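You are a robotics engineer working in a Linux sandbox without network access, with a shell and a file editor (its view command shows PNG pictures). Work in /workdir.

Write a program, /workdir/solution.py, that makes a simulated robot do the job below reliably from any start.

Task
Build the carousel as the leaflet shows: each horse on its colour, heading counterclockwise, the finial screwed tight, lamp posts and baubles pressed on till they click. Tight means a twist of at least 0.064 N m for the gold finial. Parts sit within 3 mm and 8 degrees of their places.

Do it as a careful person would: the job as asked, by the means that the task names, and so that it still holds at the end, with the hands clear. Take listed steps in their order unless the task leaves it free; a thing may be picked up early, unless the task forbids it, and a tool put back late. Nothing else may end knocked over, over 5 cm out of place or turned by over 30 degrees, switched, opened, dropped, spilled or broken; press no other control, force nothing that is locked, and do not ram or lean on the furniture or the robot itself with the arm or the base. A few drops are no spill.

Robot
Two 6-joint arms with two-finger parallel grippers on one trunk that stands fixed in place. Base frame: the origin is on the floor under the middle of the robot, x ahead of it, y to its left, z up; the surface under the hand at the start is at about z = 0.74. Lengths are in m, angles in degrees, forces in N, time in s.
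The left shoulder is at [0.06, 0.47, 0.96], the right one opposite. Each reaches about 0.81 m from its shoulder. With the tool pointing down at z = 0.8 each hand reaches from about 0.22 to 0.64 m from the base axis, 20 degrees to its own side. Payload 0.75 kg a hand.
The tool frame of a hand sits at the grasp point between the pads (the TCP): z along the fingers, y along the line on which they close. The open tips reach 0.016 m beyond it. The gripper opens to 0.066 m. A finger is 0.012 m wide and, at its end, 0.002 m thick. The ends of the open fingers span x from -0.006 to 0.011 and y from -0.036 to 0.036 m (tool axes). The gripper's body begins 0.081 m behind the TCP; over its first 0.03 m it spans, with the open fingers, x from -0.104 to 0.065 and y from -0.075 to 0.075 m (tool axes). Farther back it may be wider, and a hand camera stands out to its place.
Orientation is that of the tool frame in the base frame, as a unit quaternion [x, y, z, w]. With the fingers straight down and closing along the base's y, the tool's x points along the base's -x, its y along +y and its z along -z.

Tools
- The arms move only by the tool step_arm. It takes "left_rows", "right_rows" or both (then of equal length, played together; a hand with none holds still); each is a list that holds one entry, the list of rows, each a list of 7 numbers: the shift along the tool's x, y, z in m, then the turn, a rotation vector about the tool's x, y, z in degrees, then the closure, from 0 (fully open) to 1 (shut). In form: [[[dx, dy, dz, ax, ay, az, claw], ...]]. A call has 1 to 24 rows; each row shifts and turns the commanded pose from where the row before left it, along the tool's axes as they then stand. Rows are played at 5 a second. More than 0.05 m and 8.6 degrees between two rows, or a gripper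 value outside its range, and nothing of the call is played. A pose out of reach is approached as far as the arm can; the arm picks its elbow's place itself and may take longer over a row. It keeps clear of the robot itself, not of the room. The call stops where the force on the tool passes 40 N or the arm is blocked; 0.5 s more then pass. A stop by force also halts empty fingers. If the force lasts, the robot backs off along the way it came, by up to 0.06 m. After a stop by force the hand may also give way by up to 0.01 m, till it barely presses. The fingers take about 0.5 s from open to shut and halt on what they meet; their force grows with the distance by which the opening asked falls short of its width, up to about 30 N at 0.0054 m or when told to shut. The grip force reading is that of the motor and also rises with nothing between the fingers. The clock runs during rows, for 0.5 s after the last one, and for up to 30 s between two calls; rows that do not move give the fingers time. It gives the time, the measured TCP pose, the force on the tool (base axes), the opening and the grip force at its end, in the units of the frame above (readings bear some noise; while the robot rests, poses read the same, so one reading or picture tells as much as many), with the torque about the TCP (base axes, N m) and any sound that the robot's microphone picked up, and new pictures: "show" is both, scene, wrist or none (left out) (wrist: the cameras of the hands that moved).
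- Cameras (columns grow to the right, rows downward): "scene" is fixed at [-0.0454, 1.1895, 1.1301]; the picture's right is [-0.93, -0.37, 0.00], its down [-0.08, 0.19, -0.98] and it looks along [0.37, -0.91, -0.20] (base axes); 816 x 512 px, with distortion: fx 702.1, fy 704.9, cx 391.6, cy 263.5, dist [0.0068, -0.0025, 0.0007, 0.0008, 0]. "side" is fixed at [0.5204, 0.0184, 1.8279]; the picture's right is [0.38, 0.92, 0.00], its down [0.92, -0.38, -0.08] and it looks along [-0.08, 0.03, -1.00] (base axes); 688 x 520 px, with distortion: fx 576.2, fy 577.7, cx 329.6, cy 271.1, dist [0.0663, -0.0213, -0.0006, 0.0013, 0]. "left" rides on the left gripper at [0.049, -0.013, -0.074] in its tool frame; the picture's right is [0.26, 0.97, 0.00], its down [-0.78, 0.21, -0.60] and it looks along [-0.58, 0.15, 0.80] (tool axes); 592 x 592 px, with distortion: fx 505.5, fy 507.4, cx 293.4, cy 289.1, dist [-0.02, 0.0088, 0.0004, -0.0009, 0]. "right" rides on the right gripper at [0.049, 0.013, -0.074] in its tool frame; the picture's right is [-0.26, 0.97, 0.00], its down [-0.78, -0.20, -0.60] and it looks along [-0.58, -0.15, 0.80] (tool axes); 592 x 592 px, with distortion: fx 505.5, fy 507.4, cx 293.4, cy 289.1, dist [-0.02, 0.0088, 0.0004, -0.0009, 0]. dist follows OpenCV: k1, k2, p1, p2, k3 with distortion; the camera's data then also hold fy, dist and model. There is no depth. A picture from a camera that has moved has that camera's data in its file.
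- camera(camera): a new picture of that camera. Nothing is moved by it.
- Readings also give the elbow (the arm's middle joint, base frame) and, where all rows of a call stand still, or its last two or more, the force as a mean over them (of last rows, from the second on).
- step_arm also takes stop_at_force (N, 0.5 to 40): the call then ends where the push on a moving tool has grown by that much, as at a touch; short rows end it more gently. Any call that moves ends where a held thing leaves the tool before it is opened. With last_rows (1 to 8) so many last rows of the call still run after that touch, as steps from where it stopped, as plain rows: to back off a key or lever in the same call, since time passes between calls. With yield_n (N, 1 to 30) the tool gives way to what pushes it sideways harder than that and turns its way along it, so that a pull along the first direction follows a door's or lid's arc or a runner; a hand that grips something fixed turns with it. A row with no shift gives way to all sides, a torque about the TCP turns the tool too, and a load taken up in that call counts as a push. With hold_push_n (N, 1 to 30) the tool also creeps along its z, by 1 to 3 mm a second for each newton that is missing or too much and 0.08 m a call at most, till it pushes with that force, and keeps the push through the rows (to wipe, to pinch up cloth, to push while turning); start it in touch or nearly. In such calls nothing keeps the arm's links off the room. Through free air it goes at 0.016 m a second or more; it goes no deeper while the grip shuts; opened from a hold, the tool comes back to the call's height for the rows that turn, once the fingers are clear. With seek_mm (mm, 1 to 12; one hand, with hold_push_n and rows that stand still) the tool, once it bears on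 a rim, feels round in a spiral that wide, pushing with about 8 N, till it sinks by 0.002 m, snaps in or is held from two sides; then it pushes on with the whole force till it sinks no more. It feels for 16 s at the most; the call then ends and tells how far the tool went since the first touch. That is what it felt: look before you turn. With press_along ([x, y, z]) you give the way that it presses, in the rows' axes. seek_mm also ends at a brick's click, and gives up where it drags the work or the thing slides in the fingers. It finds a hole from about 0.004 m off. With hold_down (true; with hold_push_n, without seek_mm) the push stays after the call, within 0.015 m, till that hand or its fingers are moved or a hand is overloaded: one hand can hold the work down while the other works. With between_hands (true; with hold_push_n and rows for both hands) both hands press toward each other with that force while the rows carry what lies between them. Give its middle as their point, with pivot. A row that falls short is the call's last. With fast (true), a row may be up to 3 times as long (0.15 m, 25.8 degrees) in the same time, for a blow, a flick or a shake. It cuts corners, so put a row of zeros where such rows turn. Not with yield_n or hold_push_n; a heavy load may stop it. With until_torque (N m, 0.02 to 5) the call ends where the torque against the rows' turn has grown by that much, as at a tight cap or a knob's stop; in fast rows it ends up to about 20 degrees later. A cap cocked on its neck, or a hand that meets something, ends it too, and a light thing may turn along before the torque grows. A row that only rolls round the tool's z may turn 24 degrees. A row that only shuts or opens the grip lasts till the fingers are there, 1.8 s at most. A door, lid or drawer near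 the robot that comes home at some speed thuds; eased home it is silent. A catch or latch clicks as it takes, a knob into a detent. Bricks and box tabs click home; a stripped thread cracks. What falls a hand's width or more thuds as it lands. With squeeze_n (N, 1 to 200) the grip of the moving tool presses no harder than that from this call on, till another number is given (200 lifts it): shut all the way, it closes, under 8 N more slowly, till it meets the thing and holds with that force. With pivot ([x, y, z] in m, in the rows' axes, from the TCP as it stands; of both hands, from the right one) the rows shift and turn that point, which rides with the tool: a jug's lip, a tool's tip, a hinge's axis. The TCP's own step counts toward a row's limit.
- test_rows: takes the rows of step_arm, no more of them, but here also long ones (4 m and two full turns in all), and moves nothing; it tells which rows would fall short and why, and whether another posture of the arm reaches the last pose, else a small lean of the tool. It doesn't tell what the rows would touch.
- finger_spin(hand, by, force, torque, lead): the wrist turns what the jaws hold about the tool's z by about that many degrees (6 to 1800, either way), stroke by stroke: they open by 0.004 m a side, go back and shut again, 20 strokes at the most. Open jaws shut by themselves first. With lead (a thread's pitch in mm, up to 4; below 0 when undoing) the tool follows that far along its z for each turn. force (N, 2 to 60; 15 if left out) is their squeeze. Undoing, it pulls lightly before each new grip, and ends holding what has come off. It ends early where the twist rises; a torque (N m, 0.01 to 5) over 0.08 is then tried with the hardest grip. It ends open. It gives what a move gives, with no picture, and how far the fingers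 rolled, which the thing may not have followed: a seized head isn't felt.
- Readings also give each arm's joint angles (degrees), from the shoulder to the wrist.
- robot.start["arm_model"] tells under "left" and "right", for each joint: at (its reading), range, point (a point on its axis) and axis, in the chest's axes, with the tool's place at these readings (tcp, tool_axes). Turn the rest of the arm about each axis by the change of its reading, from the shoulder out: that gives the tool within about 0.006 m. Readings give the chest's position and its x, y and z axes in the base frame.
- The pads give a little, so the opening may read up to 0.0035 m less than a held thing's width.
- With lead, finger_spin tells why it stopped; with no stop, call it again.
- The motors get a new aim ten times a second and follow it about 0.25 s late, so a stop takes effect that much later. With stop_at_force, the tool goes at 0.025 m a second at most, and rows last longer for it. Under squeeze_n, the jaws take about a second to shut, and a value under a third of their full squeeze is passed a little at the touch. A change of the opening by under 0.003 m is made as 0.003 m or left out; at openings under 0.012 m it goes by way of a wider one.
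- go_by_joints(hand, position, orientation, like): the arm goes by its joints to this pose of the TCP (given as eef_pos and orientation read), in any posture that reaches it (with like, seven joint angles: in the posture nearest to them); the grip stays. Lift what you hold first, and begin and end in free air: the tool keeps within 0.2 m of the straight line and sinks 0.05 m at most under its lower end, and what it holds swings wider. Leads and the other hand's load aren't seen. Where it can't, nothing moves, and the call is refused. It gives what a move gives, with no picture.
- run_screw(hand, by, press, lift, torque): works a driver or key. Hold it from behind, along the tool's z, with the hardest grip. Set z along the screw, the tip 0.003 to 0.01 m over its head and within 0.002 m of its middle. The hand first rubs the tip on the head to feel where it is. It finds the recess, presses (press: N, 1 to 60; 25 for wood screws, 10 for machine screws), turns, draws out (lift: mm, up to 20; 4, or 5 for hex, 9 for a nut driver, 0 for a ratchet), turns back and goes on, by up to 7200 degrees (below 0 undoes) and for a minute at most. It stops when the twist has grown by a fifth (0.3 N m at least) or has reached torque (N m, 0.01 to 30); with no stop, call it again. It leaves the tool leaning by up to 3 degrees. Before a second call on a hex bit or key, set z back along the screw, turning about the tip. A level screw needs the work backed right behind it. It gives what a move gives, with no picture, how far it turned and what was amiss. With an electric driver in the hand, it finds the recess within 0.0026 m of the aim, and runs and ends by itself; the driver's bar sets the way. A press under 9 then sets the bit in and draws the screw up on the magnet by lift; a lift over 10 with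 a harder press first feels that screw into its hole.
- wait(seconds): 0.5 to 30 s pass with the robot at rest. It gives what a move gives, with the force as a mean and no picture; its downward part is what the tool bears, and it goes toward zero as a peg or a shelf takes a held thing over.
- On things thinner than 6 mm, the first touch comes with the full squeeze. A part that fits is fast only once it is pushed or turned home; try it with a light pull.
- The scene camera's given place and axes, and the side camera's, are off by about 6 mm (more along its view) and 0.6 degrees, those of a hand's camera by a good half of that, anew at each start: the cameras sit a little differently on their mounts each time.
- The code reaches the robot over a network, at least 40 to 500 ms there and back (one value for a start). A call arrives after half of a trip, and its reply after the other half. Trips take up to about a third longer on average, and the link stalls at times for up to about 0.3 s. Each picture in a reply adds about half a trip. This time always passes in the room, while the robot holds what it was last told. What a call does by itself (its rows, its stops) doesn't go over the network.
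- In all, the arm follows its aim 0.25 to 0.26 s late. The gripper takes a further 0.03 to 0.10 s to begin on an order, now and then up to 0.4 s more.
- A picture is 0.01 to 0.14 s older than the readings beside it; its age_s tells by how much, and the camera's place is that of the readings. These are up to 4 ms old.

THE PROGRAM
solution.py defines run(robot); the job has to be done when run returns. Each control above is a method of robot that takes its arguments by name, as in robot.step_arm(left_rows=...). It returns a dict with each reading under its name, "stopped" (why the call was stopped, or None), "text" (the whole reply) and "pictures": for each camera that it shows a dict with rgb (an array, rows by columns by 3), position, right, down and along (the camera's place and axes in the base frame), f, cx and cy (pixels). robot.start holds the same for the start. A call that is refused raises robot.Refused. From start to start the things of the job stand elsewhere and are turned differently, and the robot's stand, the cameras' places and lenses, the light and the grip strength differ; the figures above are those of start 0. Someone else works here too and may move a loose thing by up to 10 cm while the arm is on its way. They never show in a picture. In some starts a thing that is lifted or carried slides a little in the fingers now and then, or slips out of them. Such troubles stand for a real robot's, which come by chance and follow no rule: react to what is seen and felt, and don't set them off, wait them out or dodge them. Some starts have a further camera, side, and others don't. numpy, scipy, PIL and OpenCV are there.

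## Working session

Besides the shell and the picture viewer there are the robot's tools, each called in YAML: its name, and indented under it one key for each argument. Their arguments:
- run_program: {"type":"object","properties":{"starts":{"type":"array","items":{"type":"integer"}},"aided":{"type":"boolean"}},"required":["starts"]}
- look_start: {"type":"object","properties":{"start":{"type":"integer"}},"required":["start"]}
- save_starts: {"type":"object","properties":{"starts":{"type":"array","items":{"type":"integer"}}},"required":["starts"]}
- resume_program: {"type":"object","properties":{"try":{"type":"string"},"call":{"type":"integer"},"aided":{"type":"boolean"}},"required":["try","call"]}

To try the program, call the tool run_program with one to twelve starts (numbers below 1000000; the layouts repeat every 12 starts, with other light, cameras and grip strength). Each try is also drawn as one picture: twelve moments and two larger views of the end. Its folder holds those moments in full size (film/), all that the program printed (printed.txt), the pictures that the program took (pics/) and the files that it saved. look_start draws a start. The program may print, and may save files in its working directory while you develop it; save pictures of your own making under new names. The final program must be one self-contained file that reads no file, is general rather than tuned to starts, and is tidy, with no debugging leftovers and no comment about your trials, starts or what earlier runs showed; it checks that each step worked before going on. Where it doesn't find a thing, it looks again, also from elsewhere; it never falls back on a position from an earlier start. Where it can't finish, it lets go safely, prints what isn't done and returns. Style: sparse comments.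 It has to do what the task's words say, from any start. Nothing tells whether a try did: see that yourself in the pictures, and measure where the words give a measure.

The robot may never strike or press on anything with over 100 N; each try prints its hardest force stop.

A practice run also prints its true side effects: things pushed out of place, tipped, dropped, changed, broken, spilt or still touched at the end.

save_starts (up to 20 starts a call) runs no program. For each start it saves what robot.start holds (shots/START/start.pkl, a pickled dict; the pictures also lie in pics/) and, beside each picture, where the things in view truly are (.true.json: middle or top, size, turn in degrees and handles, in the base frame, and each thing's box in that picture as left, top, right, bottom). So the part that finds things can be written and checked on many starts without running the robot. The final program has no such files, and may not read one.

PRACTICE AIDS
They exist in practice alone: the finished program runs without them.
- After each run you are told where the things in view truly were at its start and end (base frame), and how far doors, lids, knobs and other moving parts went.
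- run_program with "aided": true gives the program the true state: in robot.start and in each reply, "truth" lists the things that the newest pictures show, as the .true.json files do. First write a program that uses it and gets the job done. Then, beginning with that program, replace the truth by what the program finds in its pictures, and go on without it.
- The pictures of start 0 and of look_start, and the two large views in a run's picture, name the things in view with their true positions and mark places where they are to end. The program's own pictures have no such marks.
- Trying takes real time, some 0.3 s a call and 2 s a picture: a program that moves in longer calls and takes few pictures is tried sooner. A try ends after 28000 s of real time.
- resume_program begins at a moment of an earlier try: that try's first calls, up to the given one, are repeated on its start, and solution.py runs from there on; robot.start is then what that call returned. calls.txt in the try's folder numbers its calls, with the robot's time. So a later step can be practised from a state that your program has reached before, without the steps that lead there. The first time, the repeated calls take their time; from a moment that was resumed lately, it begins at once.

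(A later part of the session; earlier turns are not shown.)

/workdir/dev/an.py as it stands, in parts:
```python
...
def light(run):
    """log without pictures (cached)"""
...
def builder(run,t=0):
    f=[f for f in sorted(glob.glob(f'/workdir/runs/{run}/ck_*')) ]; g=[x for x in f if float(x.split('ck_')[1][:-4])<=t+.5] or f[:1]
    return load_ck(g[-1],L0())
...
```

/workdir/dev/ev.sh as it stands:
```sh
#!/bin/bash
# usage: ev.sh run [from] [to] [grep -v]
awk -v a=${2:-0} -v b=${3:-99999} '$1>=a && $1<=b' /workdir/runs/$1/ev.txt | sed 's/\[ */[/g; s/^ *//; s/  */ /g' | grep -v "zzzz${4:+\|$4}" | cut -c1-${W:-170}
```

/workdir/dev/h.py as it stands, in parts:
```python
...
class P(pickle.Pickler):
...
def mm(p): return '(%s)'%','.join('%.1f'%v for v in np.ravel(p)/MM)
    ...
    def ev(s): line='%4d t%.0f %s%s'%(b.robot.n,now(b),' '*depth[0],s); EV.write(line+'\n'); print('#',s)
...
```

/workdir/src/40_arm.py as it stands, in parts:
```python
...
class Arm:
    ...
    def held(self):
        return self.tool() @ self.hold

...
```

```bash
cd /workdir; W=200 bash dev/ev.sh 037_start149 1280 1380; awk '$1>=1318 && $1<=1358' runs/037_start149/out.txt | grep -v refine | sed 's/\[ */[/g; s/  */ /g' | cut -c1-130
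```

```text
1280 t2453 grasp bauble (-180.0,89.5,-41.9) r az 30 lean 30 roll 0 camunder op27
1283 t2460 sight -> (-178.8,90.8,-43.4) [true-(-0.4,0.0,1.5) tilt83 yaw30 vs tilt82 yaw106]
1289 t2472 feel_hold -> op14.4 [true-(-6.5,-3.3,3.5) tilt83 yaw4 vs tilt81 yaw101]
1298 t2489 line_up -> az 74 lean 52 roll 1 camover [true-(0.3,0.3,0.9) tilt2 yaw-107 vs tilt2 yaw-77]
1303 t2501 peck -> True (-0.3,-0.1,-2.4)
1306 t2505 sink -> True (0.7,0.1,-0.1)
1311 t2513 press -> clicks+0 z-floor -0.1 F[9. 4. 13.] xy(4.0,-5.5)
1319 t2526 view_of -> bauble
1319 t2526 inspect -> (0.3,-0.1,0.5) [-0.1 -0.2 0. ] [true-(0.4,0.6,-0.3) tilt0 yaw-91 vs tilt0 yaw-77]
1319 t2526 thumb bauble(53.6,-3.6,113.6)
1330 t2550 press -> clicks+0 z-floor -9.5 F[-6. -7. 1.] xy(-1.7,-2.2)
1332 t2552 TROUBLE the bauble does not click @ build persist step
1332 t2552 recover 
1333 t2553 find 
1333 t2553 step 15 bauble ck=2553.4 cpu188 wall3280 mem486
1338 t2562 view_of -> bauble
1338 t2562 inspect -> (-0.0,0.0,0.5) [0.3 0.2 -0. ] [true-(0.3,0.7,0.2) tilt0 yaw-61 vs tilt0 yaw-77]
1338 t2562 thumb bauble(53.7,1.3,113.1)
1352 t2590 HEARD snap
1352 t2590 press -> clicks+1 z-floor 2.4 F[-1. -4. 25.] xy(9.4,-6.6)
1354 t2592 true_up ck=2592.3
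1359 t2602 view_of -> canopy [true-(-0.3,-0.3,0.1) tilt0 yaw-177 vs tilt0 yaw-177]
1359 t2602 astride right az 62 lean 33 roll 0 camover
1377 t2634 view_of -> canopy [true-(0.5,-0.3,0.1) tilt0 yaw-180 vs tilt0 yaw-179]
1377 t2634 withdraw 
1380 t2642 ok cpu192
1318 t2525 send/n3 l op65.5 g0 F[-3. 2. 2.] tool [71.3 63.2 146.6]
1319 t2526 look/n3 l op65.5 g0 F[-2. 1. 3.] tool [71.2 63.2 146.2]
1320 t2530 send/n3 l op65.5 g0 F[6. -1. 2.] tool [-189. 469.5 260.8]
1321 t2531 hover/n3 r op26.6 g0 F[-1. 0. -5.] tool [55.8 -18.8 160.3]
1322 t2534 send/n3 r op26.6 g0 F[-4. -3. -5.] tool [49.9 -6.5 185.1]
1323 t2535 hover/n3 r op26.6 g0 F[16. 15. -0.] tool [50.1 -6.4 176.3]
1324 t2536 thumb/n3 r op5.0 g0 F[15. 15. 1.] tool [50.1 -6.2 176.2]
1325 t2539 land/n3 r op5.0 g0 F[-13. -12. -1.] tool [49.8 -5.7 147.6]
1326 t2541 land/n3 r op5.0 g0 F[-12. -12. -2.] tool [49.9 -7.5 146.5]
1327 t2544 land/n3 r op5.0 g0 F[-12. -12. -2.] tool [48.9 -7.2 146.3]
1328 t2546 land/n3 r op5.0 g0 F[-3. -3. 1.] tool [50.3 -6.4 146.3]
1329 t2549 land/n3 r op5.0 g0 F[-11. -12. -1.] tool [51.1 -7. 139.7]
1330 t2550 press/n3 r op5.0 g0 F[-6. -7. 1.] tool [48.9 -8.5 122.6]
1331 t2551 slacken/n3 r op5.0 g0 F[3. 2. 0.] tool [49.1 -8.6 122.6]
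1332 t2552 lift/n3 r op5.0 g0 F[-0. -0. -5.] tool [49.4 -7.3 157.9]
1333 t2553 lift/n3 r op5.0 g0 F[-14. -12. -3.] tool [50.1 -6.7 176.2]
1334 t2556 send/n3 l op65.5 g0 F[-8. 5. 0.] tool [-10.2 74. 140.2]
1335 t2557 look/n3 l op65.5 g0 F[-6. 4. 0.] tool [-9.5 73.4 140.9]
1336 t2558 send/n3 l op65.5 g0 F[2. -2. -2.] tool [-10. 73.6 204.9]
1337 t2561 send/n3 l op65.5 g0 F[-12. 6. -1.] tool [81.7 75.7 176.1]
1338 t2562 look/n3 l op65.5 g0 F[-13. 6. -1.] tool [81.7 75.7 176.1]
1339 t2566 send/n3 l op65.5 g0 F[6. -0. 2.] tool [-189.1 469.9 261.5]
1340 t2569 send/n3 r op5.0 g0 F[14. 11. 1.] tool [50.5 -8.2 171.7]
1341 t2571 thumb/n3 r op5.0 g0 F[13. 11. -1.] tool [50.1 -7.9 171.5]
1342 t2573 land/n3 r op5.0 g0 F[-13. -8. -1.] tool [48.8 -7.8 141.4]
1343 t2576 land/n3 r op5.0 g0 F[-12. -8. 0.] tool [50. -8.2 141.7]
1344 t2578 land/n3 r op5.0 g0 F[-13. -8. -1.] tool [49.9 -8.2 141.9]
1345 t2581 land/n3 r op5.0 g0 F[-12. -7. 1.] tool [50.8 -8.8 135.4]
1346 t2582 press/n3 r op5.8 g2 F[-9. -7. 6.] tool [53.2 -10.5 133.7]
1347 t2583 press/n3 r op5.8 g2 F[3. 2. 11.] tool [54.2 -10.4 132. ]
1348 t2585 press/n3 r op5.8 g1 F[-6. -6. 13.] tool [54.7 -10.6 131.5]
1349 t2586 press/n3 r op5.8 g1 F[-1. -1. 17.] tool [55.4 -11.3 131.1]
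1350 t2587 press/n3 r op5.8 g2 F[2. 0. 19.] tool [56.3 -11.9 130.7]
1351 t2588 press/n3 r op5.8 g2 F[4. 1. 24.] tool [57.2 -12.4 130.5]
1352 t2590 press/n3 r op5.8 g1 F[-1. -4. 25.] tool [58.7 -14.4 129.5] {'heard': 'snap'}
1353 t2591 slacken/n3 r op5.4 g1 F[-1. -2. -1.] tool [60.1 -16.2 130.2]
1354 t2592 lift/n3 r op5.0 g0 F[-0. -0. -5.] tool [58.4 -16. 165.3]
1355 t2595 send/n3 l op65.5 g0 F[-7. 4. 1.] tool [-66.3 83.2 142.5]
1356 t2596 look/n3 l op65.5 g0 F[-8. 5. 2.] tool [-65.7 82.8 142.9]
1357 t2598 send/n3 l op65.5 g0 F[-0. 1. -4.] tool [-143.8 -13.6 212.8]
1358 t2601 send/n3 l op65.5 g0 F[-7. 14. -1.] tool [-90.2 -34.9 144.8]
```

```bash
cd /workdir; grep -n "tealH\|teal" runs/037_start144/ev.txt | awk '$2<600' | cut -c1-200 | head; W=165 bash dev/ev.sh 037_start144 740 900 'recover\|find \|seek\|pinkH\|set_aside\|feel_hold\|open_up' | tail -42; cd dev; cat > t111.py <<'E'
from an import *
L=light(sys.argv[1]); O=builder(sys.argv[1]).O; last=None
for n,l in enumerate(L):
    r=l[2]
    if r and r.get('truth') and r.get('pictures'):
        for t in r['truth']:
            if t['name']==sys.argv[2]:
                c=np.array(t['centre'])-O
                if last is None or norm(c-last[0])>.004: print(n,mm(c),t['tilt'],t['yaw'],'prev seen',last and last[1])
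                last=c,n
E
python3 t111.py 037_start144 'teal horse'
```

```text
3:  76 t147 seek -> missing purpleH pinkH tealH lower upper whiteH bauble bauble bauble bauble finial post post post post
5:  76 t147 map_bench -> 36 views cpu35 canopy(-134,214,t6) purpleH(5,-139,t0) pinkH(-150,-122,t0) tealH(-137,-51,t0) lower(-50,-431,t1) upper(4,-294,t0) whiteH(-210,-239,t0) bauble(47,295,t84) bauble
9:  76 t147    grasp tealH (-137.7,-51.0,-6.1) l az 7 lean 40 roll 0 camover op15
30: 144 t313    grasp tealH (-175.3,-15.4,-6.0) l az 7 lean 39 roll 0 camunder op15
145: 590 t1153 step 6 tealH ck=1152.9 cpu107 wall1465 mem483
146: 590 t1153  grasp tealH (-199.3,-18.4,-6.0) l az 7 lean 24 roll 0 camover op15
147: 594 t1164   TROUBLE the teal horse is not where it was @ persist step set_in fetch grasp sight
149: 595 t1166 find tealH
743 t1443 sight -> (-200.3,14.2,-5.4) [true-(-0.5,-0.2,-0.6) tilt0 yaw1 vs tilt0 yaw0]
748 t1453 put_down (-222.0,40.0,-50.0) tilt0 ()
756 t1468 grasp tealH (-128.8,-32.7,-40.2) l az 36 lean 52 roll -14 camunder op15
761 t1477 sight -> (-128.7,-32.6,-39.8) [true-(0.3,-0.5,-0.1) tilt83 yaw139 vs tilt83 yaw139]
764 t1484 TROUBLE the left hand falls short @ persist step set_in fetch grasp confirm
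765 t1485 step 6 tealH ck=1485.2 cpu136 wall1791 mem483
765 t1485 grasp tealH (-128.7,-32.6,-39.8) r az 36 lean 53 roll -15 camunder op15
771 t1498 TROUBLE the teal horse is not where it was @ persist step set_in fetch grasp sight
780 t1515 sight -> (-129.1,-31.9,-39.7) [true-(0.6,-0.2,0.6) tilt85 yaw138 vs tilt84 yaw138]
780 t1515 step 6 tealH ck=1514.8 cpu139 wall1819 mem483
780 t1515 grasp tealH (-129.1,-31.9,-39.7) r az 33 lean 52 roll -17 camunder op15
784 t1525 sight -> (-128.7,-31.6,-39.7) [true-(0.1,-0.5,0.7) tilt85 yaw138 vs tilt84 yaw137]
787 t1532 TROUBLE the right hand falls short @ persist step set_in fetch grasp confirm
788 t1532 step 6 tealH ck=1532.5 cpu142 wall1837 mem483
793 t1543 sight -> (-220.5,38.1,-6.1) [true-(-1.2,0.9,0.1) tilt0 yaw1 vs tilt0 yaw0]
798 t1553 put_down (-198.0,23.5,-50.0) tilt0 ()
809 t1573 sight -> (-198.1,23.0,-5.4) [true-(-0.6,-0.0,-0.6) tilt1 yaw0 vs tilt0 yaw0]
814 t1583 put_down (-162.0,37.0,-50.0) tilt0 ()
822 t1597 grasp tealH (-128.7,-31.6,-39.7) r az 21 lean 40 roll -20 camunder op15
827 t1609 sight -> (-130.5,-30.9,-39.9) [true-(-0.2,-0.4,0.9) tilt85 yaw135 vs tilt84 yaw135]
830 t1616 TROUBLE the right hand falls short @ persist step set_in fetch grasp confirm
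831 t1617 step 6 tealH ck=1617.3 cpu149 wall1919 mem483
831 t1617 grasp tealH (-130.5,-30.9,-39.9) r az 18 lean 40 roll 20 camover op15
838 t1632 sight -> (-132.2,-31.2,-39.6) [true-(0.4,-1.1,-0.4) tilt85 yaw134 vs tilt85 yaw133]
841 t1639 TROUBLE the right hand falls short @ persist step set_in fetch grasp confirm
842 t1640 step 6 tealH ck=1639.9 cpu151 wall1939 mem483
842 t1640 grasp tealH (-132.2,-31.2,-39.6) l az 16 lean 39 roll 20 camover op15
850 t1656 sight -> (-132.7,-32.4,-40.5) [true-(-0.0,-0.0,1.2) tilt84 yaw134 vs tilt85 yaw133]
853 t1663 TROUBLE the left hand falls short @ persist step set_in fetch grasp confirm
854 t1664 step 6 tealH ck=1663.8 cpu155 wall1960 mem483
854 t1664 grasp tealH (-132.7,-32.4,-40.5) l az 24 lean 54 roll -23 camunder op15
862 t1679 sight -> (-132.8,-30.7,-39.9) [true-(-0.9,-1.6,-0.1) tilt85 yaw133 vs tilt84 yaw133]
866 t1689 TROUBLE the left hand falls short @ persist step set_in fetch grasp confirm
867 t1690 step 6 tealH ck=1689.8 cpu158 wall1985 mem483
867 t1690 grasp tealH (-132.8,-30.7,-39.9) r az 27 lean 53 roll -19 camunder op15
874 t1704 sight -> (-133.0,-31.3,-39.8) [true-(-0.8,-1.1,-0.1) tilt85 yaw133 vs tilt85 yaw133]
877 t1711 TROUBLE the right hand falls short @ persist step set_in fetch grasp confirm
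878 t1712 step 6 tealH ck=1712.1 cpu160 wall2007 mem483
878 t1712 grasp tealH (-133.0,-31.3,-39.8) r az 17 lean 39 roll 19 camover op15
885 t1727 sight -> (-135.2,-30.3,-40.5) [true-(-0.8,-0.3,0.2) tilt84 yaw131 vs tilt85 yaw130]
888 t1734 TROUBLE the right hand falls short @ persist step set_in fetch grasp confirm
888 t1734 END the right hand falls short cpu163
0 (-142.0,-52.0,-6.0) 0 -172.0 prev seen None
87 (95.0,-45.0,44.0) 0 165.0 prev seen 79
95 (99.0,83.0,76.0) 19 157.0 prev seen 87
97 (61.0,-5.0,87.0) 71 127.0 prev seen 95
99 (55.0,111.0,84.0) 4 179.0 prev seen 97
102 (89.0,-35.0,44.0) 0 164.0 prev seen 99
112 (95.0,117.0,76.0) 20 156.0 prev seen 102
114 (42.0,42.0,81.0) 51 168.0 prev seen 112
116 (30.0,144.0,74.0) 23 -157.0 prev seen 114
121 (-171.0,-14.0,28.0) 0 29.0 prev seen 116
131 (-172.0,-13.0,-6.0) 0 30.0 prev seen 121
157 (144.0,-9.0,29.0) 1 -15.0 prev seen 148
166 (172.0,19.0,96.0) 65 85.0 prev seen 157
168 (117.0,-35.0,111.0) 61 73.0 prev seen 166
171 (160.0,130.0,107.0) 100 -58.0 prev seen 168
174 (-194.0,-16.0,26.0) 1 31.0 prev seen 171
185 (-132.0,-30.0,-40.0) 84 139.0 prev seen 174
```

```bash
cd /workdir; sed -n '/^class Shape/,$p' src/20_shapes.py
```

```text
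class Shape:
    """A triangle mesh with its edges, an even sprinkle of surface points and the tips that it can rest on."""

    def __init__(self, faces, spacing=3.0):
        fans = [((c[0], c[k], c[k + 1]), colour) for c, colour in faces for k in range(1, len(c) - 1)]
        corners = np.array([f[0] for f in fans]) * MM
        across = np.cross(corners[:, 1] - corners[:, 0], corners[:, 2] - corners[:, 0])
        real = norm(across, axis=1) > 1e-10
        self.corners, self.normals = corners[real], unit(across[real])
        self.colours = np.array([f[1] for f in fans])[real]
        users = {}
        for index, triangle in enumerate(np.round(self.corners, 6)):
            for k in range(3):
                users.setdefault(tuple(sorted((tuple(triangle[k - 1]), tuple(triangle[k])))), []).append(index)
        self.edges = np.array(list(users))
        self.sides = np.array([(u[0], u[-1]) for u in users.values()])
        a, b = self.sides.T
        self.creased = (self.normals[a] * self.normals[b]).sum(1) < 0.6
        self.marked = (a == b) | (self.colours[a] != self.colours[b])
        area = norm(across[real], axis=1) / 2
        rng = np.random.default_rng(0)
        count = int(6 * area.sum() / (spacing * MM) ** 2) + 300
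        owner = rng.choice(len(area), count, p=area / area.sum())
        points = (rng.dirichlet(np.ones(3), count)[:, :, None] * self.corners[owner]).sum(1)
        keep = np.unique(np.floor(points / (spacing * MM)), axis=0, return_index=True)[1]
        keep = rng.permutation(keep)
        self.points, self.owner = points[keep], owner[keep]
        self.vertices = np.unique(np.round(self.corners.reshape(-1, 3), 6), axis=0)
        self.tips = self.vertices[ConvexHull(self.vertices).vertices]
        self.middle = (self.vertices.min(0) + self.vertices.max(0)) / 2
        self.radius = norm(self.vertices - self.middle, axis=1).max()


def post_shape():
    return Shape(lathe([(0, 0), (2.2, 0, HOLE), (6.8, 0, GOLD), (6.8, 8), (2.3, 12), (2.3, 27), (6.5, 29, WHITE),
                        (6.5, 40), (6.8, 40.05, GOLD), (6.8, 41.5), (1, 45.7), (0, 46)]), 2)


def bauble_shape():
    return Shape(lathe([(0, 0), (2.2, 0, HOLE), (7, 0, PURPLE), (7, 9), (7.8, 11.3), (8.15, 14), (7.1, 18),
                        (4.7, 20.9), (0, 22.6)]), 2)


def finial_shape():
    return Shape(lathe([(0, 0), (11.9, 0, GOLD), (11.9, 12), (4, 16), (7.8, 20), (7.8, 24), (3.9, 29), (0.7, 35), (0, 35)]), 2)


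def barrel_faces(colour):
    return lathe([(0, 10), (16.1, 10, colour), (17.05, 11), (17.05, 11.9), (17.2, 11.95, GOLD), (17.2, 15.05),
                  (17.05, 15.1, colour), (17.05, 44.9), (17.2, 44.95, GOLD), (17.2, 48.1), (17.05, 48.15, colour),
                  (17.05, 49.1), (16.1, 50.1), (0, 50.1)], 32)


def key_faces(colour):
    """The square tenon of a column, and the lower one's socket."""
    tenon = hull(np.c_[square(6.5), [0] * 4], np.c_[square(8), [1.5] * 4], PALE)[:5] + prism(square(8), 1.5, 10, PALE)[:4]
    return tenon + (decal(square(8.4), 50.15, HOLE) if colour == TEAL else [])


def column_shape(colour):
    rod = lathe([(2.9, 50), (2.9, 103, GOLD), (2, 104), (0, 104)], 12) if colour == WHITE else []
    return Shape(barrel_faces(colour) + key_faces(colour) + rod, 2.5)


def horse_shape(colour):
    faces = prism(oblong(-8, 8, -4.9, 4.9), 0, 10.3, GOLD)
    faces += lathe([(1.95, 10.3), (1.95, 44, GOLD)], 10) + lathe([(1.95, 58), (1.95, 88, GOLD), (0, 88)], 10)
    faces += slab([(-15.3, 43.3), (12.4, 43.2), (13.3, 50), (5, 57.4), (-12.5, 57.2), (-17, 54)], -6, 6, colour)
    faces += slab([(4, 56), (13.3, 50), (17.6, 63), (16.7, 70.6), (14, 72), (9.6, 65.6)], -6, 6, colour)
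    faces += slab([(16.6, 63), (23, 59.5), (25.4, 62), (18.7, 70.3), (15, 70)], -6, 6, colour)
    faces += slab(oblong(-6.5, 3.6, 50, 58), -6.5, 6.5, GOLD)
    faces += slab([(3.6, 58), (7, 58), (12, 71), (9.9, 71), (5.4, 65)], -2, 2, GOLD)
    frills = slab([(-24.9, 44.7), (-17.7, 52.4), (-16, 55.7), (-21, 56.3), (-24.8, 51.8)], -2, 2, GOLD)
    for y0, y1 in ((-6, -2.2), (2.2, 6)):
        frills += slab([(-19.8, 31), (-13.2, 37.3), (-9.4, 45), (-14.5, 46), (-22.4, 31.6)], y0, y1, colour)
        frills += slab([(8.2, 44), (15.3, 37.8), (19.7, 37.6), (12.7, 47)], y0, y1, colour)
        frills += slab([(12.4, 30.8), (14.8, 30), (19.7, 37.6), (15.3, 37.8)], y0, y1, colour)
    shape = Shape(faces + frills, 2.5)
    shape.tips = Shape(faces).tips
    return shape


def canopy_shape():
    stripes = (PINK, WHITE) * 8
    faces = lathe([(0, 0), (72.5, 0, OTHER), (72.5, 6, *stripes), (75.1, 7.3, GOLD), (75, 8.9), (72.9, 9.4),
                   (15, 30, *stripes), (15, 46, WHITE), (3.35, 46), (0, 46, HOLE)], 48)
    for k in range(4):
        faces += placed(turn(Z, k * 90 * DEG) @ shift(54), lathe(
            [(7.9, 13), (7.9, 21.7, WHITE), (1.9, 21.7), (1.9, 26.5, GOLD), (0, 26.5)], 12))
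    return Shape(faces, 3.5)


def deck_shape():
    faces = lathe([(79, -38), (77.5, -8, OTHER), (79, -8), (79, -5.8), (77.8, -5.8), (77.8, 0), (0, 0, WOOD)], 64)
    faces += decal(square(8.4), 0.05, HOLE)
    faces += prism(oblong(85, 94, -10, 10), -21.5, -18, OTHER) + prism(oblong(78, 85, -2, 2), -21.5, -18, OTHER)
    for k, colour in enumerate(PATCHES):
        faces += placed(turn(Z, k * 90 * DEG), decal([(60, -16), (60, 16), (48, 27), (36, 16), (36, -16)], 0.03, colour)
                        + decal(oblong(42.65, 53.35, -8.35, 8.35), 0.06, HOLE)
                        + placed(shift(47, 47), lathe([(1.9, 0), (1.9, 5.3, GOLD), (0, 5.3)], 12)))
    return Shape(faces, 4)


def tray_shape():
    (x0, y0), (x1, y1) = TRAY_LOW / MM, TRAY_HIGH / MM
    faces = decal(oblong(x0, x1, y0, y1), -38, GREY) + prism(oblong(x0, x1, y0, y1), -50, -38, OTHER)[:4]
    for x in (5, -60):
        faces += decal(oblong(x - 8.4, x + 8.4, -303.4, -286.6), -37.95, HOLE)
        for y in (-140, -225):
            faces += decal(oblong(x - 5.35, x + 5.35, y - 8.35, y + 8.35), -37.95, HOLE)
    for x, y in TRAY_PEGS:
        faces += placed(shift(x, y, -38), lathe([(1.8, 0), (1.8, 4, OTHER), (0, 4)], 8))
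    return Shape(faces, 30)


def finger_shape(side):
    """A finger in tool axes, shut; side is +1 or -1 for the one on that side of y."""
    sections = [(16, -3.5, 8.5, 0, 2), (-20, -13, 15, 4, 17), (-50, -25, 27, 7.5, 26), (-72, -20, 20, 8, 27)]
    rings = [np.c_[oblong(x0, x1, *sorted((side * y0, side * y1))), np.full(4, z)] for z, x0, x1, y0, y1 in sections]
    return Shape([face for high, low in zip(rings, rings[1:]) for face in hull(low, high, BLACK)], 4)


DECK, TRAY, BARREL = deck_shape(), tray_shape(), Shape(barrel_faces(OTHER))
FINGER, FINGER_MATE = finger_shape(1), finger_shape(-1)
```

```bash
cd /workdir/dev; python3 pic.py -s 420 -c 3 037_start149:1356,1359,1338 037_start144:174,761,827 && echo ok; awk '$1>=171 && $1<=183' ../runs/037_start144/out.txt | sed 's/\[ */[/g; s/  */ /g' | cut -c1-170
```

```text
ok
171 t373 look/n3 l op2.6 g28 F[-10. 1. 2.] part [166.7 89.2 120.9] tilt [-9.9 55.5]
172 t377 send/n3 l op2.6 g28 F[1. -0. -5.] part [-2.4 -103.8 183.6] tilt [7. 53.7]
173 t380 send/n3 l op2.6 g28 F[2. -0. 3.] part [-199.4 -18.8 -16.7] tilt [0.3 0.3]
174 t381 look/n3 l op2.6 g28 F[0. -1. 2.] part [-199.1 -18.4 -16.7] tilt [0.2 0.2]
175 t384 land/n3 l op2.6 g28 F[-1. 7. 2.] part [-198.3 -17. -44.4] tilt [-0.2 0. ]
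176 t386 land/n3 l op2.6 g28 F[-1. 8. 2.] part [-200.7 -19.4 -42.9] tilt [0.2 0. ]
177 t389 land/n3 l op2.6 g28 F[-2. 7. 7.] part [-199. -21.6 -48.1] tilt [-0.3 0.3]
178 t390 slacken/n3 l op2.6 g28 F[-2. 1. -1.] tool [-200.7 -21.2 43.1]
179 t392 let_go/n3 l op14.6 g0 F[-1. 2. -1.] tool [-201. -21. 42.9]
180 t393 lift/n3 l op14.6 g0 F[-0. 1. -4.] tool [-200.9 -20.2 79.6]
181 t397 open_wide/n3 l op66.0 g0 F[0. -1. -4.] tool [-201. -20.5 80.8]
182 t400 send/n3 l op66.0 g0 F[-14. 5. 0.] tool [140.8 60.4 93.7]
183 t401 send/n3 l op66.0 g0 F[-4. 2. 2.] tool [129.2 63.1 24.5]
```

View /workdir/v/m.png

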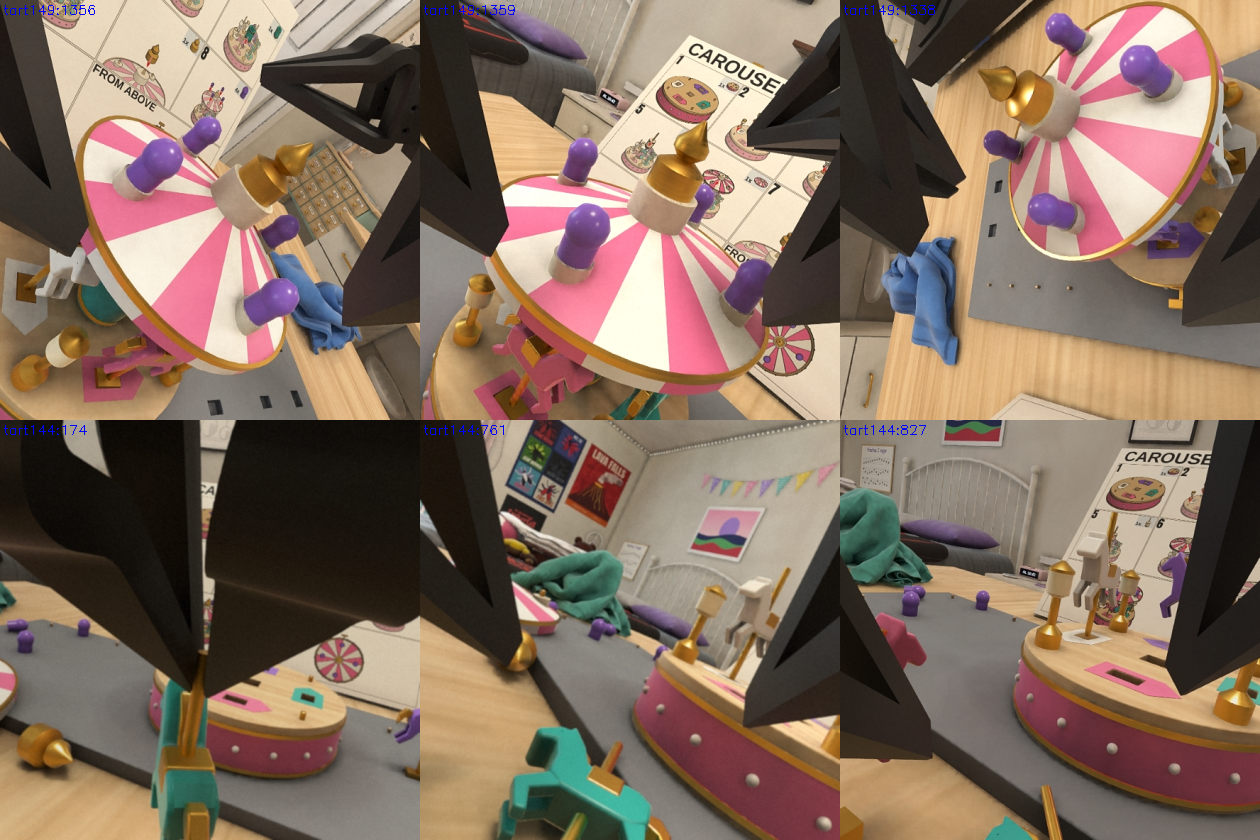

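```bash
cd /workdir/dev; cat > t112.py <<'E'
from an import *
import glob
tot=0
for d in sorted(glob.glob('/workdir/runs/03[1237]_*')+glob.glob('/workdir/runs/02[78]_*')):
    run=d.split('/')[-1]; L=light(run); O=builder(run).O; held=None; out=[l for l in open(d+'/out.txt') if l.split() and l.split()[0].isdigit()]
    for l in open(d+'/ev.txt'):
        w=l.split()
        if len(w)<4: continue
        if w[2]=='grasp': held=w[3]; g=l.split(')')[1].strip()
        if w[2]=='put_down' and held[-1]=='H' and w[4]=='tilt0':
            n=int(w[0]); lg=[int(o.split()[0]) for o in out if 'let_go' in o and n<int(o.split()[0])<n+25]
            if not lg: continue
            m=lg[0]; name=held[:-1]+' horse'; side=[k for k in L[m][1] if 'rows' in k][0][:-5]
            for k in range(m,len(L)):
                r=L[k][2]; T=[t for t in (r and r.get('pictures') and r.get('truth') or []) if t['name']==name]
                if T: break
            if not T: continue
            tot+=1
            p=[np.array(L[j][2][side+'_eef_pos']) for j in range(m-3,m+2)]
            if T[0]['tilt']>10 or tot%6==0: print('FELL' if T[0]['tilt']>10 else '    ',run[:3],run[9:],m,k-m,g,' '.join(mm(b-a) for a,b in zip(p,p[1:])),mm(np.array(T[0]['centre'])-O-np.array(eval(w[3]))*MM))
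print(tot)
E
python3 t112.py | cut -c1-220
```

```text
FELL 027 27 133 5 r az -118 lean 24 roll 0 camover op15 (2.6,4.2,-1.2) (0.2,0.4,0.1) (-0.3,-0.6,-0.2) (-0.3,-0.3,34.3) (15.0,28.5,15.0)
     027 28 330 5 r az 112 lean 14 roll 0 camover op15 (0.7,0.9,-6.9) (-0.1,-0.3,0.0) (0.8,1.0,0.3) (0.1,-0.4,35.7) (-5.0,1.5,44.0)
     027 32 224 5 l az -157 lean 47 roll 0 camover op15 (0.7,-0.3,-6.9) (-0.1,0.0,-0.1) (-0.1,0.1,0.1) (0.9,-1.0,35.7) (4.5,3.5,44.0)
FELL 027 34 226 4 r az 75 lean 75 roll 0 camunder op15 (1.6,1.6,-6.7) (0.1,-0.1,0.0) (0.0,0.0,0.0) (-0.1,0.0,37.6) (-27.0,51.0,6.0)Traceback (most recent call last):
  File "/workdir/dev/t112.py", line 5, in <module>
    run=d.split('/')[-1]; L=light(run); O=builder(run).O; held=None; out=[l for l in open(d+'/out.txt') if l.split() and l.split()[0].isdigit()]
                            ~~~~~^^^^^
  File "/workdir/dev/an.py", line 11, in light
    with open(f'/workdir/runs/{run}/log.pkl','rb') as g:
         ~~~~^^^^^^^^^^^^^^^^^^^^^^^^^^^^^^^^^^^^^
FileNotFoundError: [Errno 2] No such file or directory: '/workdir/runs/028_start36/log.pkl'
```

```bash
cd /workdir/dev; sed -i "s/^    run=d.split('\/')\[-1\]; L=light/    if not __import__('os').path.exists(d+'\/log.pkl'): continue\n&/" t112.py; python3 t112.py | cut -c1-220 | tail -n +5; cat > t113.py <<'E'
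from an import *
L=light('037_start144')
for n in range(177,186): print(n,L[n][0],L[n][2]['time_s'],L[n][2].get('heard'))
E
python3 t113.py; ls ../runs/037_start144/film | head -3; ls ../runs/029*/ | head -30
```

```text
     031 111 192 5 r az -156 lean 32 roll 0 camover op15 (2.8,-1.6,-4.8) (-0.2,0.7,0.2) (-0.3,-0.9,-0.6) (0.3,0.4,37.8) (5.0,1.5,44.0)
FELL 031 111 315 5 r az -75 lean 32 roll 0 camunder op15 (0.7,-0.5,-3.5) (-0.4,-0.3,0.2) (0.4,-0.1,0.1) (-0.8,0.0,36.6) (-17.0,19.5,21.0)
FELL 031 111 491 5 r az -7 lean 32 roll 0 camunder op15 (2.3,5.1,-0.2) (0.3,-0.5,0.2) (-0.6,-0.2,-0.4) (0.6,0.0,35.9) (-34.5,21.0,6.0)
     031 111 549 4 r az 82 lean 53 roll 0 camunder op15 (1.1,2.9,-4.7) (0.0,0.0,0.0) (0.0,0.0,0.1) (-0.4,1.4,37.1) (8.0,0.5,44.0)
     031 113 490 4 l az -34 lean 33 roll 0 camover op15 (0.7,-1.1,-6.0) (-0.3,0.3,0.0) (-0.1,0.0,0.0) (0.2,0.1,35.5) (-4.5,-0.5,44.0)
     031 118 222 5 r az 75 lean 47 roll 0 camover op15 (-0.7,0.5,-8.0) (0.0,0.0,0.0) (0.0,0.0,0.0) (0.3,-0.2,35.2) (4.0,0.5,44.0)
     032 120 587 5 r az 14 lean 25 roll 0 camover op15 (2.4,0.3,-7.6) (0.0,0.0,0.1) (0.3,0.1,0.0) (-0.2,0.5,36.7) (5.0,3.5,44.0)
FELL 032 121 187 5 r az 0 lean 47 roll 0 camunder op15 (1.6,2.5,-5.0) (0.2,-0.4,0.3) (-0.7,0.8,-0.8) (0.1,0.7,35.9) (35.0,-25.5,6.0)
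     032 124 341 4 r az 89 lean 15 roll 0 camover op15 (0.4,0.4,-5.9) (0.1,0.3,0.1) (0.4,-0.5,-0.3) (-0.2,0.0,36.8) (5.5,1.0,44.0)
FELL 032 128 160 5 l az -7 lean 25 roll 0 camover op15 (2.4,1.2,-5.1) (0.0,-0.1,-0.1) (1.0,-0.1,-0.2) (-0.3,-0.3,36.6) (-50.5,81.0,6.0)
     032 130 320 6 r az -7 lean 53 roll 0 camunder op15 (1.7,2.0,-7.9) (0.0,-0.2,0.1) (-0.3,-0.1,-0.9) (0.4,0.0,40.2) (6.5,0.5,44.0)
     033 133 187 5 r az 0 lean 47 roll 0 camunder op15 (-1.4,3.0,-4.6) (0.1,-0.3,0.1) (0.0,0.3,-0.1) (-0.6,0.1,37.1) (6.0,0.5,44.0)
     033 138 124 4 l az 10 lean 15 roll 0 camover op15 (0.6,-0.4,-7.4) (-0.2,0.3,0.2) (0.0,0.0,1.2) (0.2,0.4,35.0) (2.5,4.5,44.0)
     033 141 142 6 l az -135 lean 75 roll 0 camunder op15 (1.7,-0.6,-6.2) (0.0,0.0,0.0) (-0.4,0.2,-0.3) (0.0,-0.5,35.7) (-3.5,-0.5,44.0)
FELL 033 142 331 5 r az 83 lean 54 roll 0 camover op15 (2.5,1.7,-5.5) (-0.1,0.0,0.0) (-0.1,0.4,0.3) (0.5,0.6,39.3) (-1.5,-25.5,15.0)
FELL 037 144 179 6 l az 7 lean 39 roll 0 camunder op15 (0.6,-1.9,-5.3) (0.1,0.0,0.0) (-0.3,0.2,-0.2) (0.8,1.2,37.1) (67.5,-11.5,10.0)
     037 144 677 4 l az 180 lean 0 roll 0 camover op15 (2.2,-0.7,-5.0) (0.4,0.2,0.1) (1.1,-1.6,0.4) (-0.8,1.5,36.5) (6.0,-1.0,44.0)
     037 144 805 4 l az -90 lean 53 roll 0 camunder op15 (-0.3,-1.2,-6.6) (-0.5,0.1,0.0) (0.3,-0.2,0.2) (2.9,0.0,39.1) (4.0,-0.5,44.0)
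     037 148 371 5 r az 0 lean 14 roll 0 camover op15 (1.8,2.3,-5.9) (-0.1,0.0,0.1) (0.6,0.1,0.1) (-0.6,0.7,37.7) (6.5,2.0,44.0)
     037 150 190 5 l az 37 lean 40 roll 0 camover op15 (-1.0,0.0,-6.5) (0.0,0.1,0.0) (-0.2,0.0,-0.1) (-0.6,0.8,36.6) (-3.0,-4.0,44.0)
     037 154 180 4 r az 82 lean 53 roll 0 camover op15 (0.1,1.3,-5.1) (0.1,-0.1,0.0) (0.0,0.0,0.0) (-0.1,-0.4,37.4) (-2.0,3.5,44.0)
FELL 037 154 215 5 r az -15 lean 39 roll 0 camunder op15 (-1.1,3.2,-5.9) (0.2,0.0,0.1) (0.1,0.0,0.1) (0.9,-0.4,36.4) (-31.0,21.5,6.0)
113
177 step_arm 388.9 None
178 step_arm 390.0 None
179 step_arm 391.6 None
180 step_arm 393.3 None
181 step_arm 396.7 None
182 go_by_joints 399.6 None
183 go_by_joints 400.8 None
184 step_arm 401.9 None
185 step_arm 402.9 None
00_0s.png
01_54s.png
02_93s.png
../runs/029_start41/:
calls.txt
ev.txt
film
film.png
light.pkl
o0079.jpg
o0100.jpg
o0121.jpg
o0141.jpg
o0161.jpg
o0181.jpg
o0201.jpg
o0221.jpg
o0241.jpg
out.txt
pics
printed.txt
solution.py

../runs/029_start48/:
calls.txt
ev.txt
film
film.png
light.pkl
o0080.jpg
o0101.jpg
o0121.jpg
o0141.jpg
```

```bash
cd /workdir; wc -l src/*.py
```

```text
   111 src/10_core.py
   185 src/20_shapes.py
   253 src/30_vision.py
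   309 src/40_arm.py
   186 src/50_room.py
    40 src/60_deck.py
   232 src/62_parts.py
   191 src/64_grips.py
   102 src/66_raking.py
   244 src/70_bench.py
   176 src/80_hands.py
   266 src/85_fitting.py
   216 src/90_builder.py
  2511 total
```

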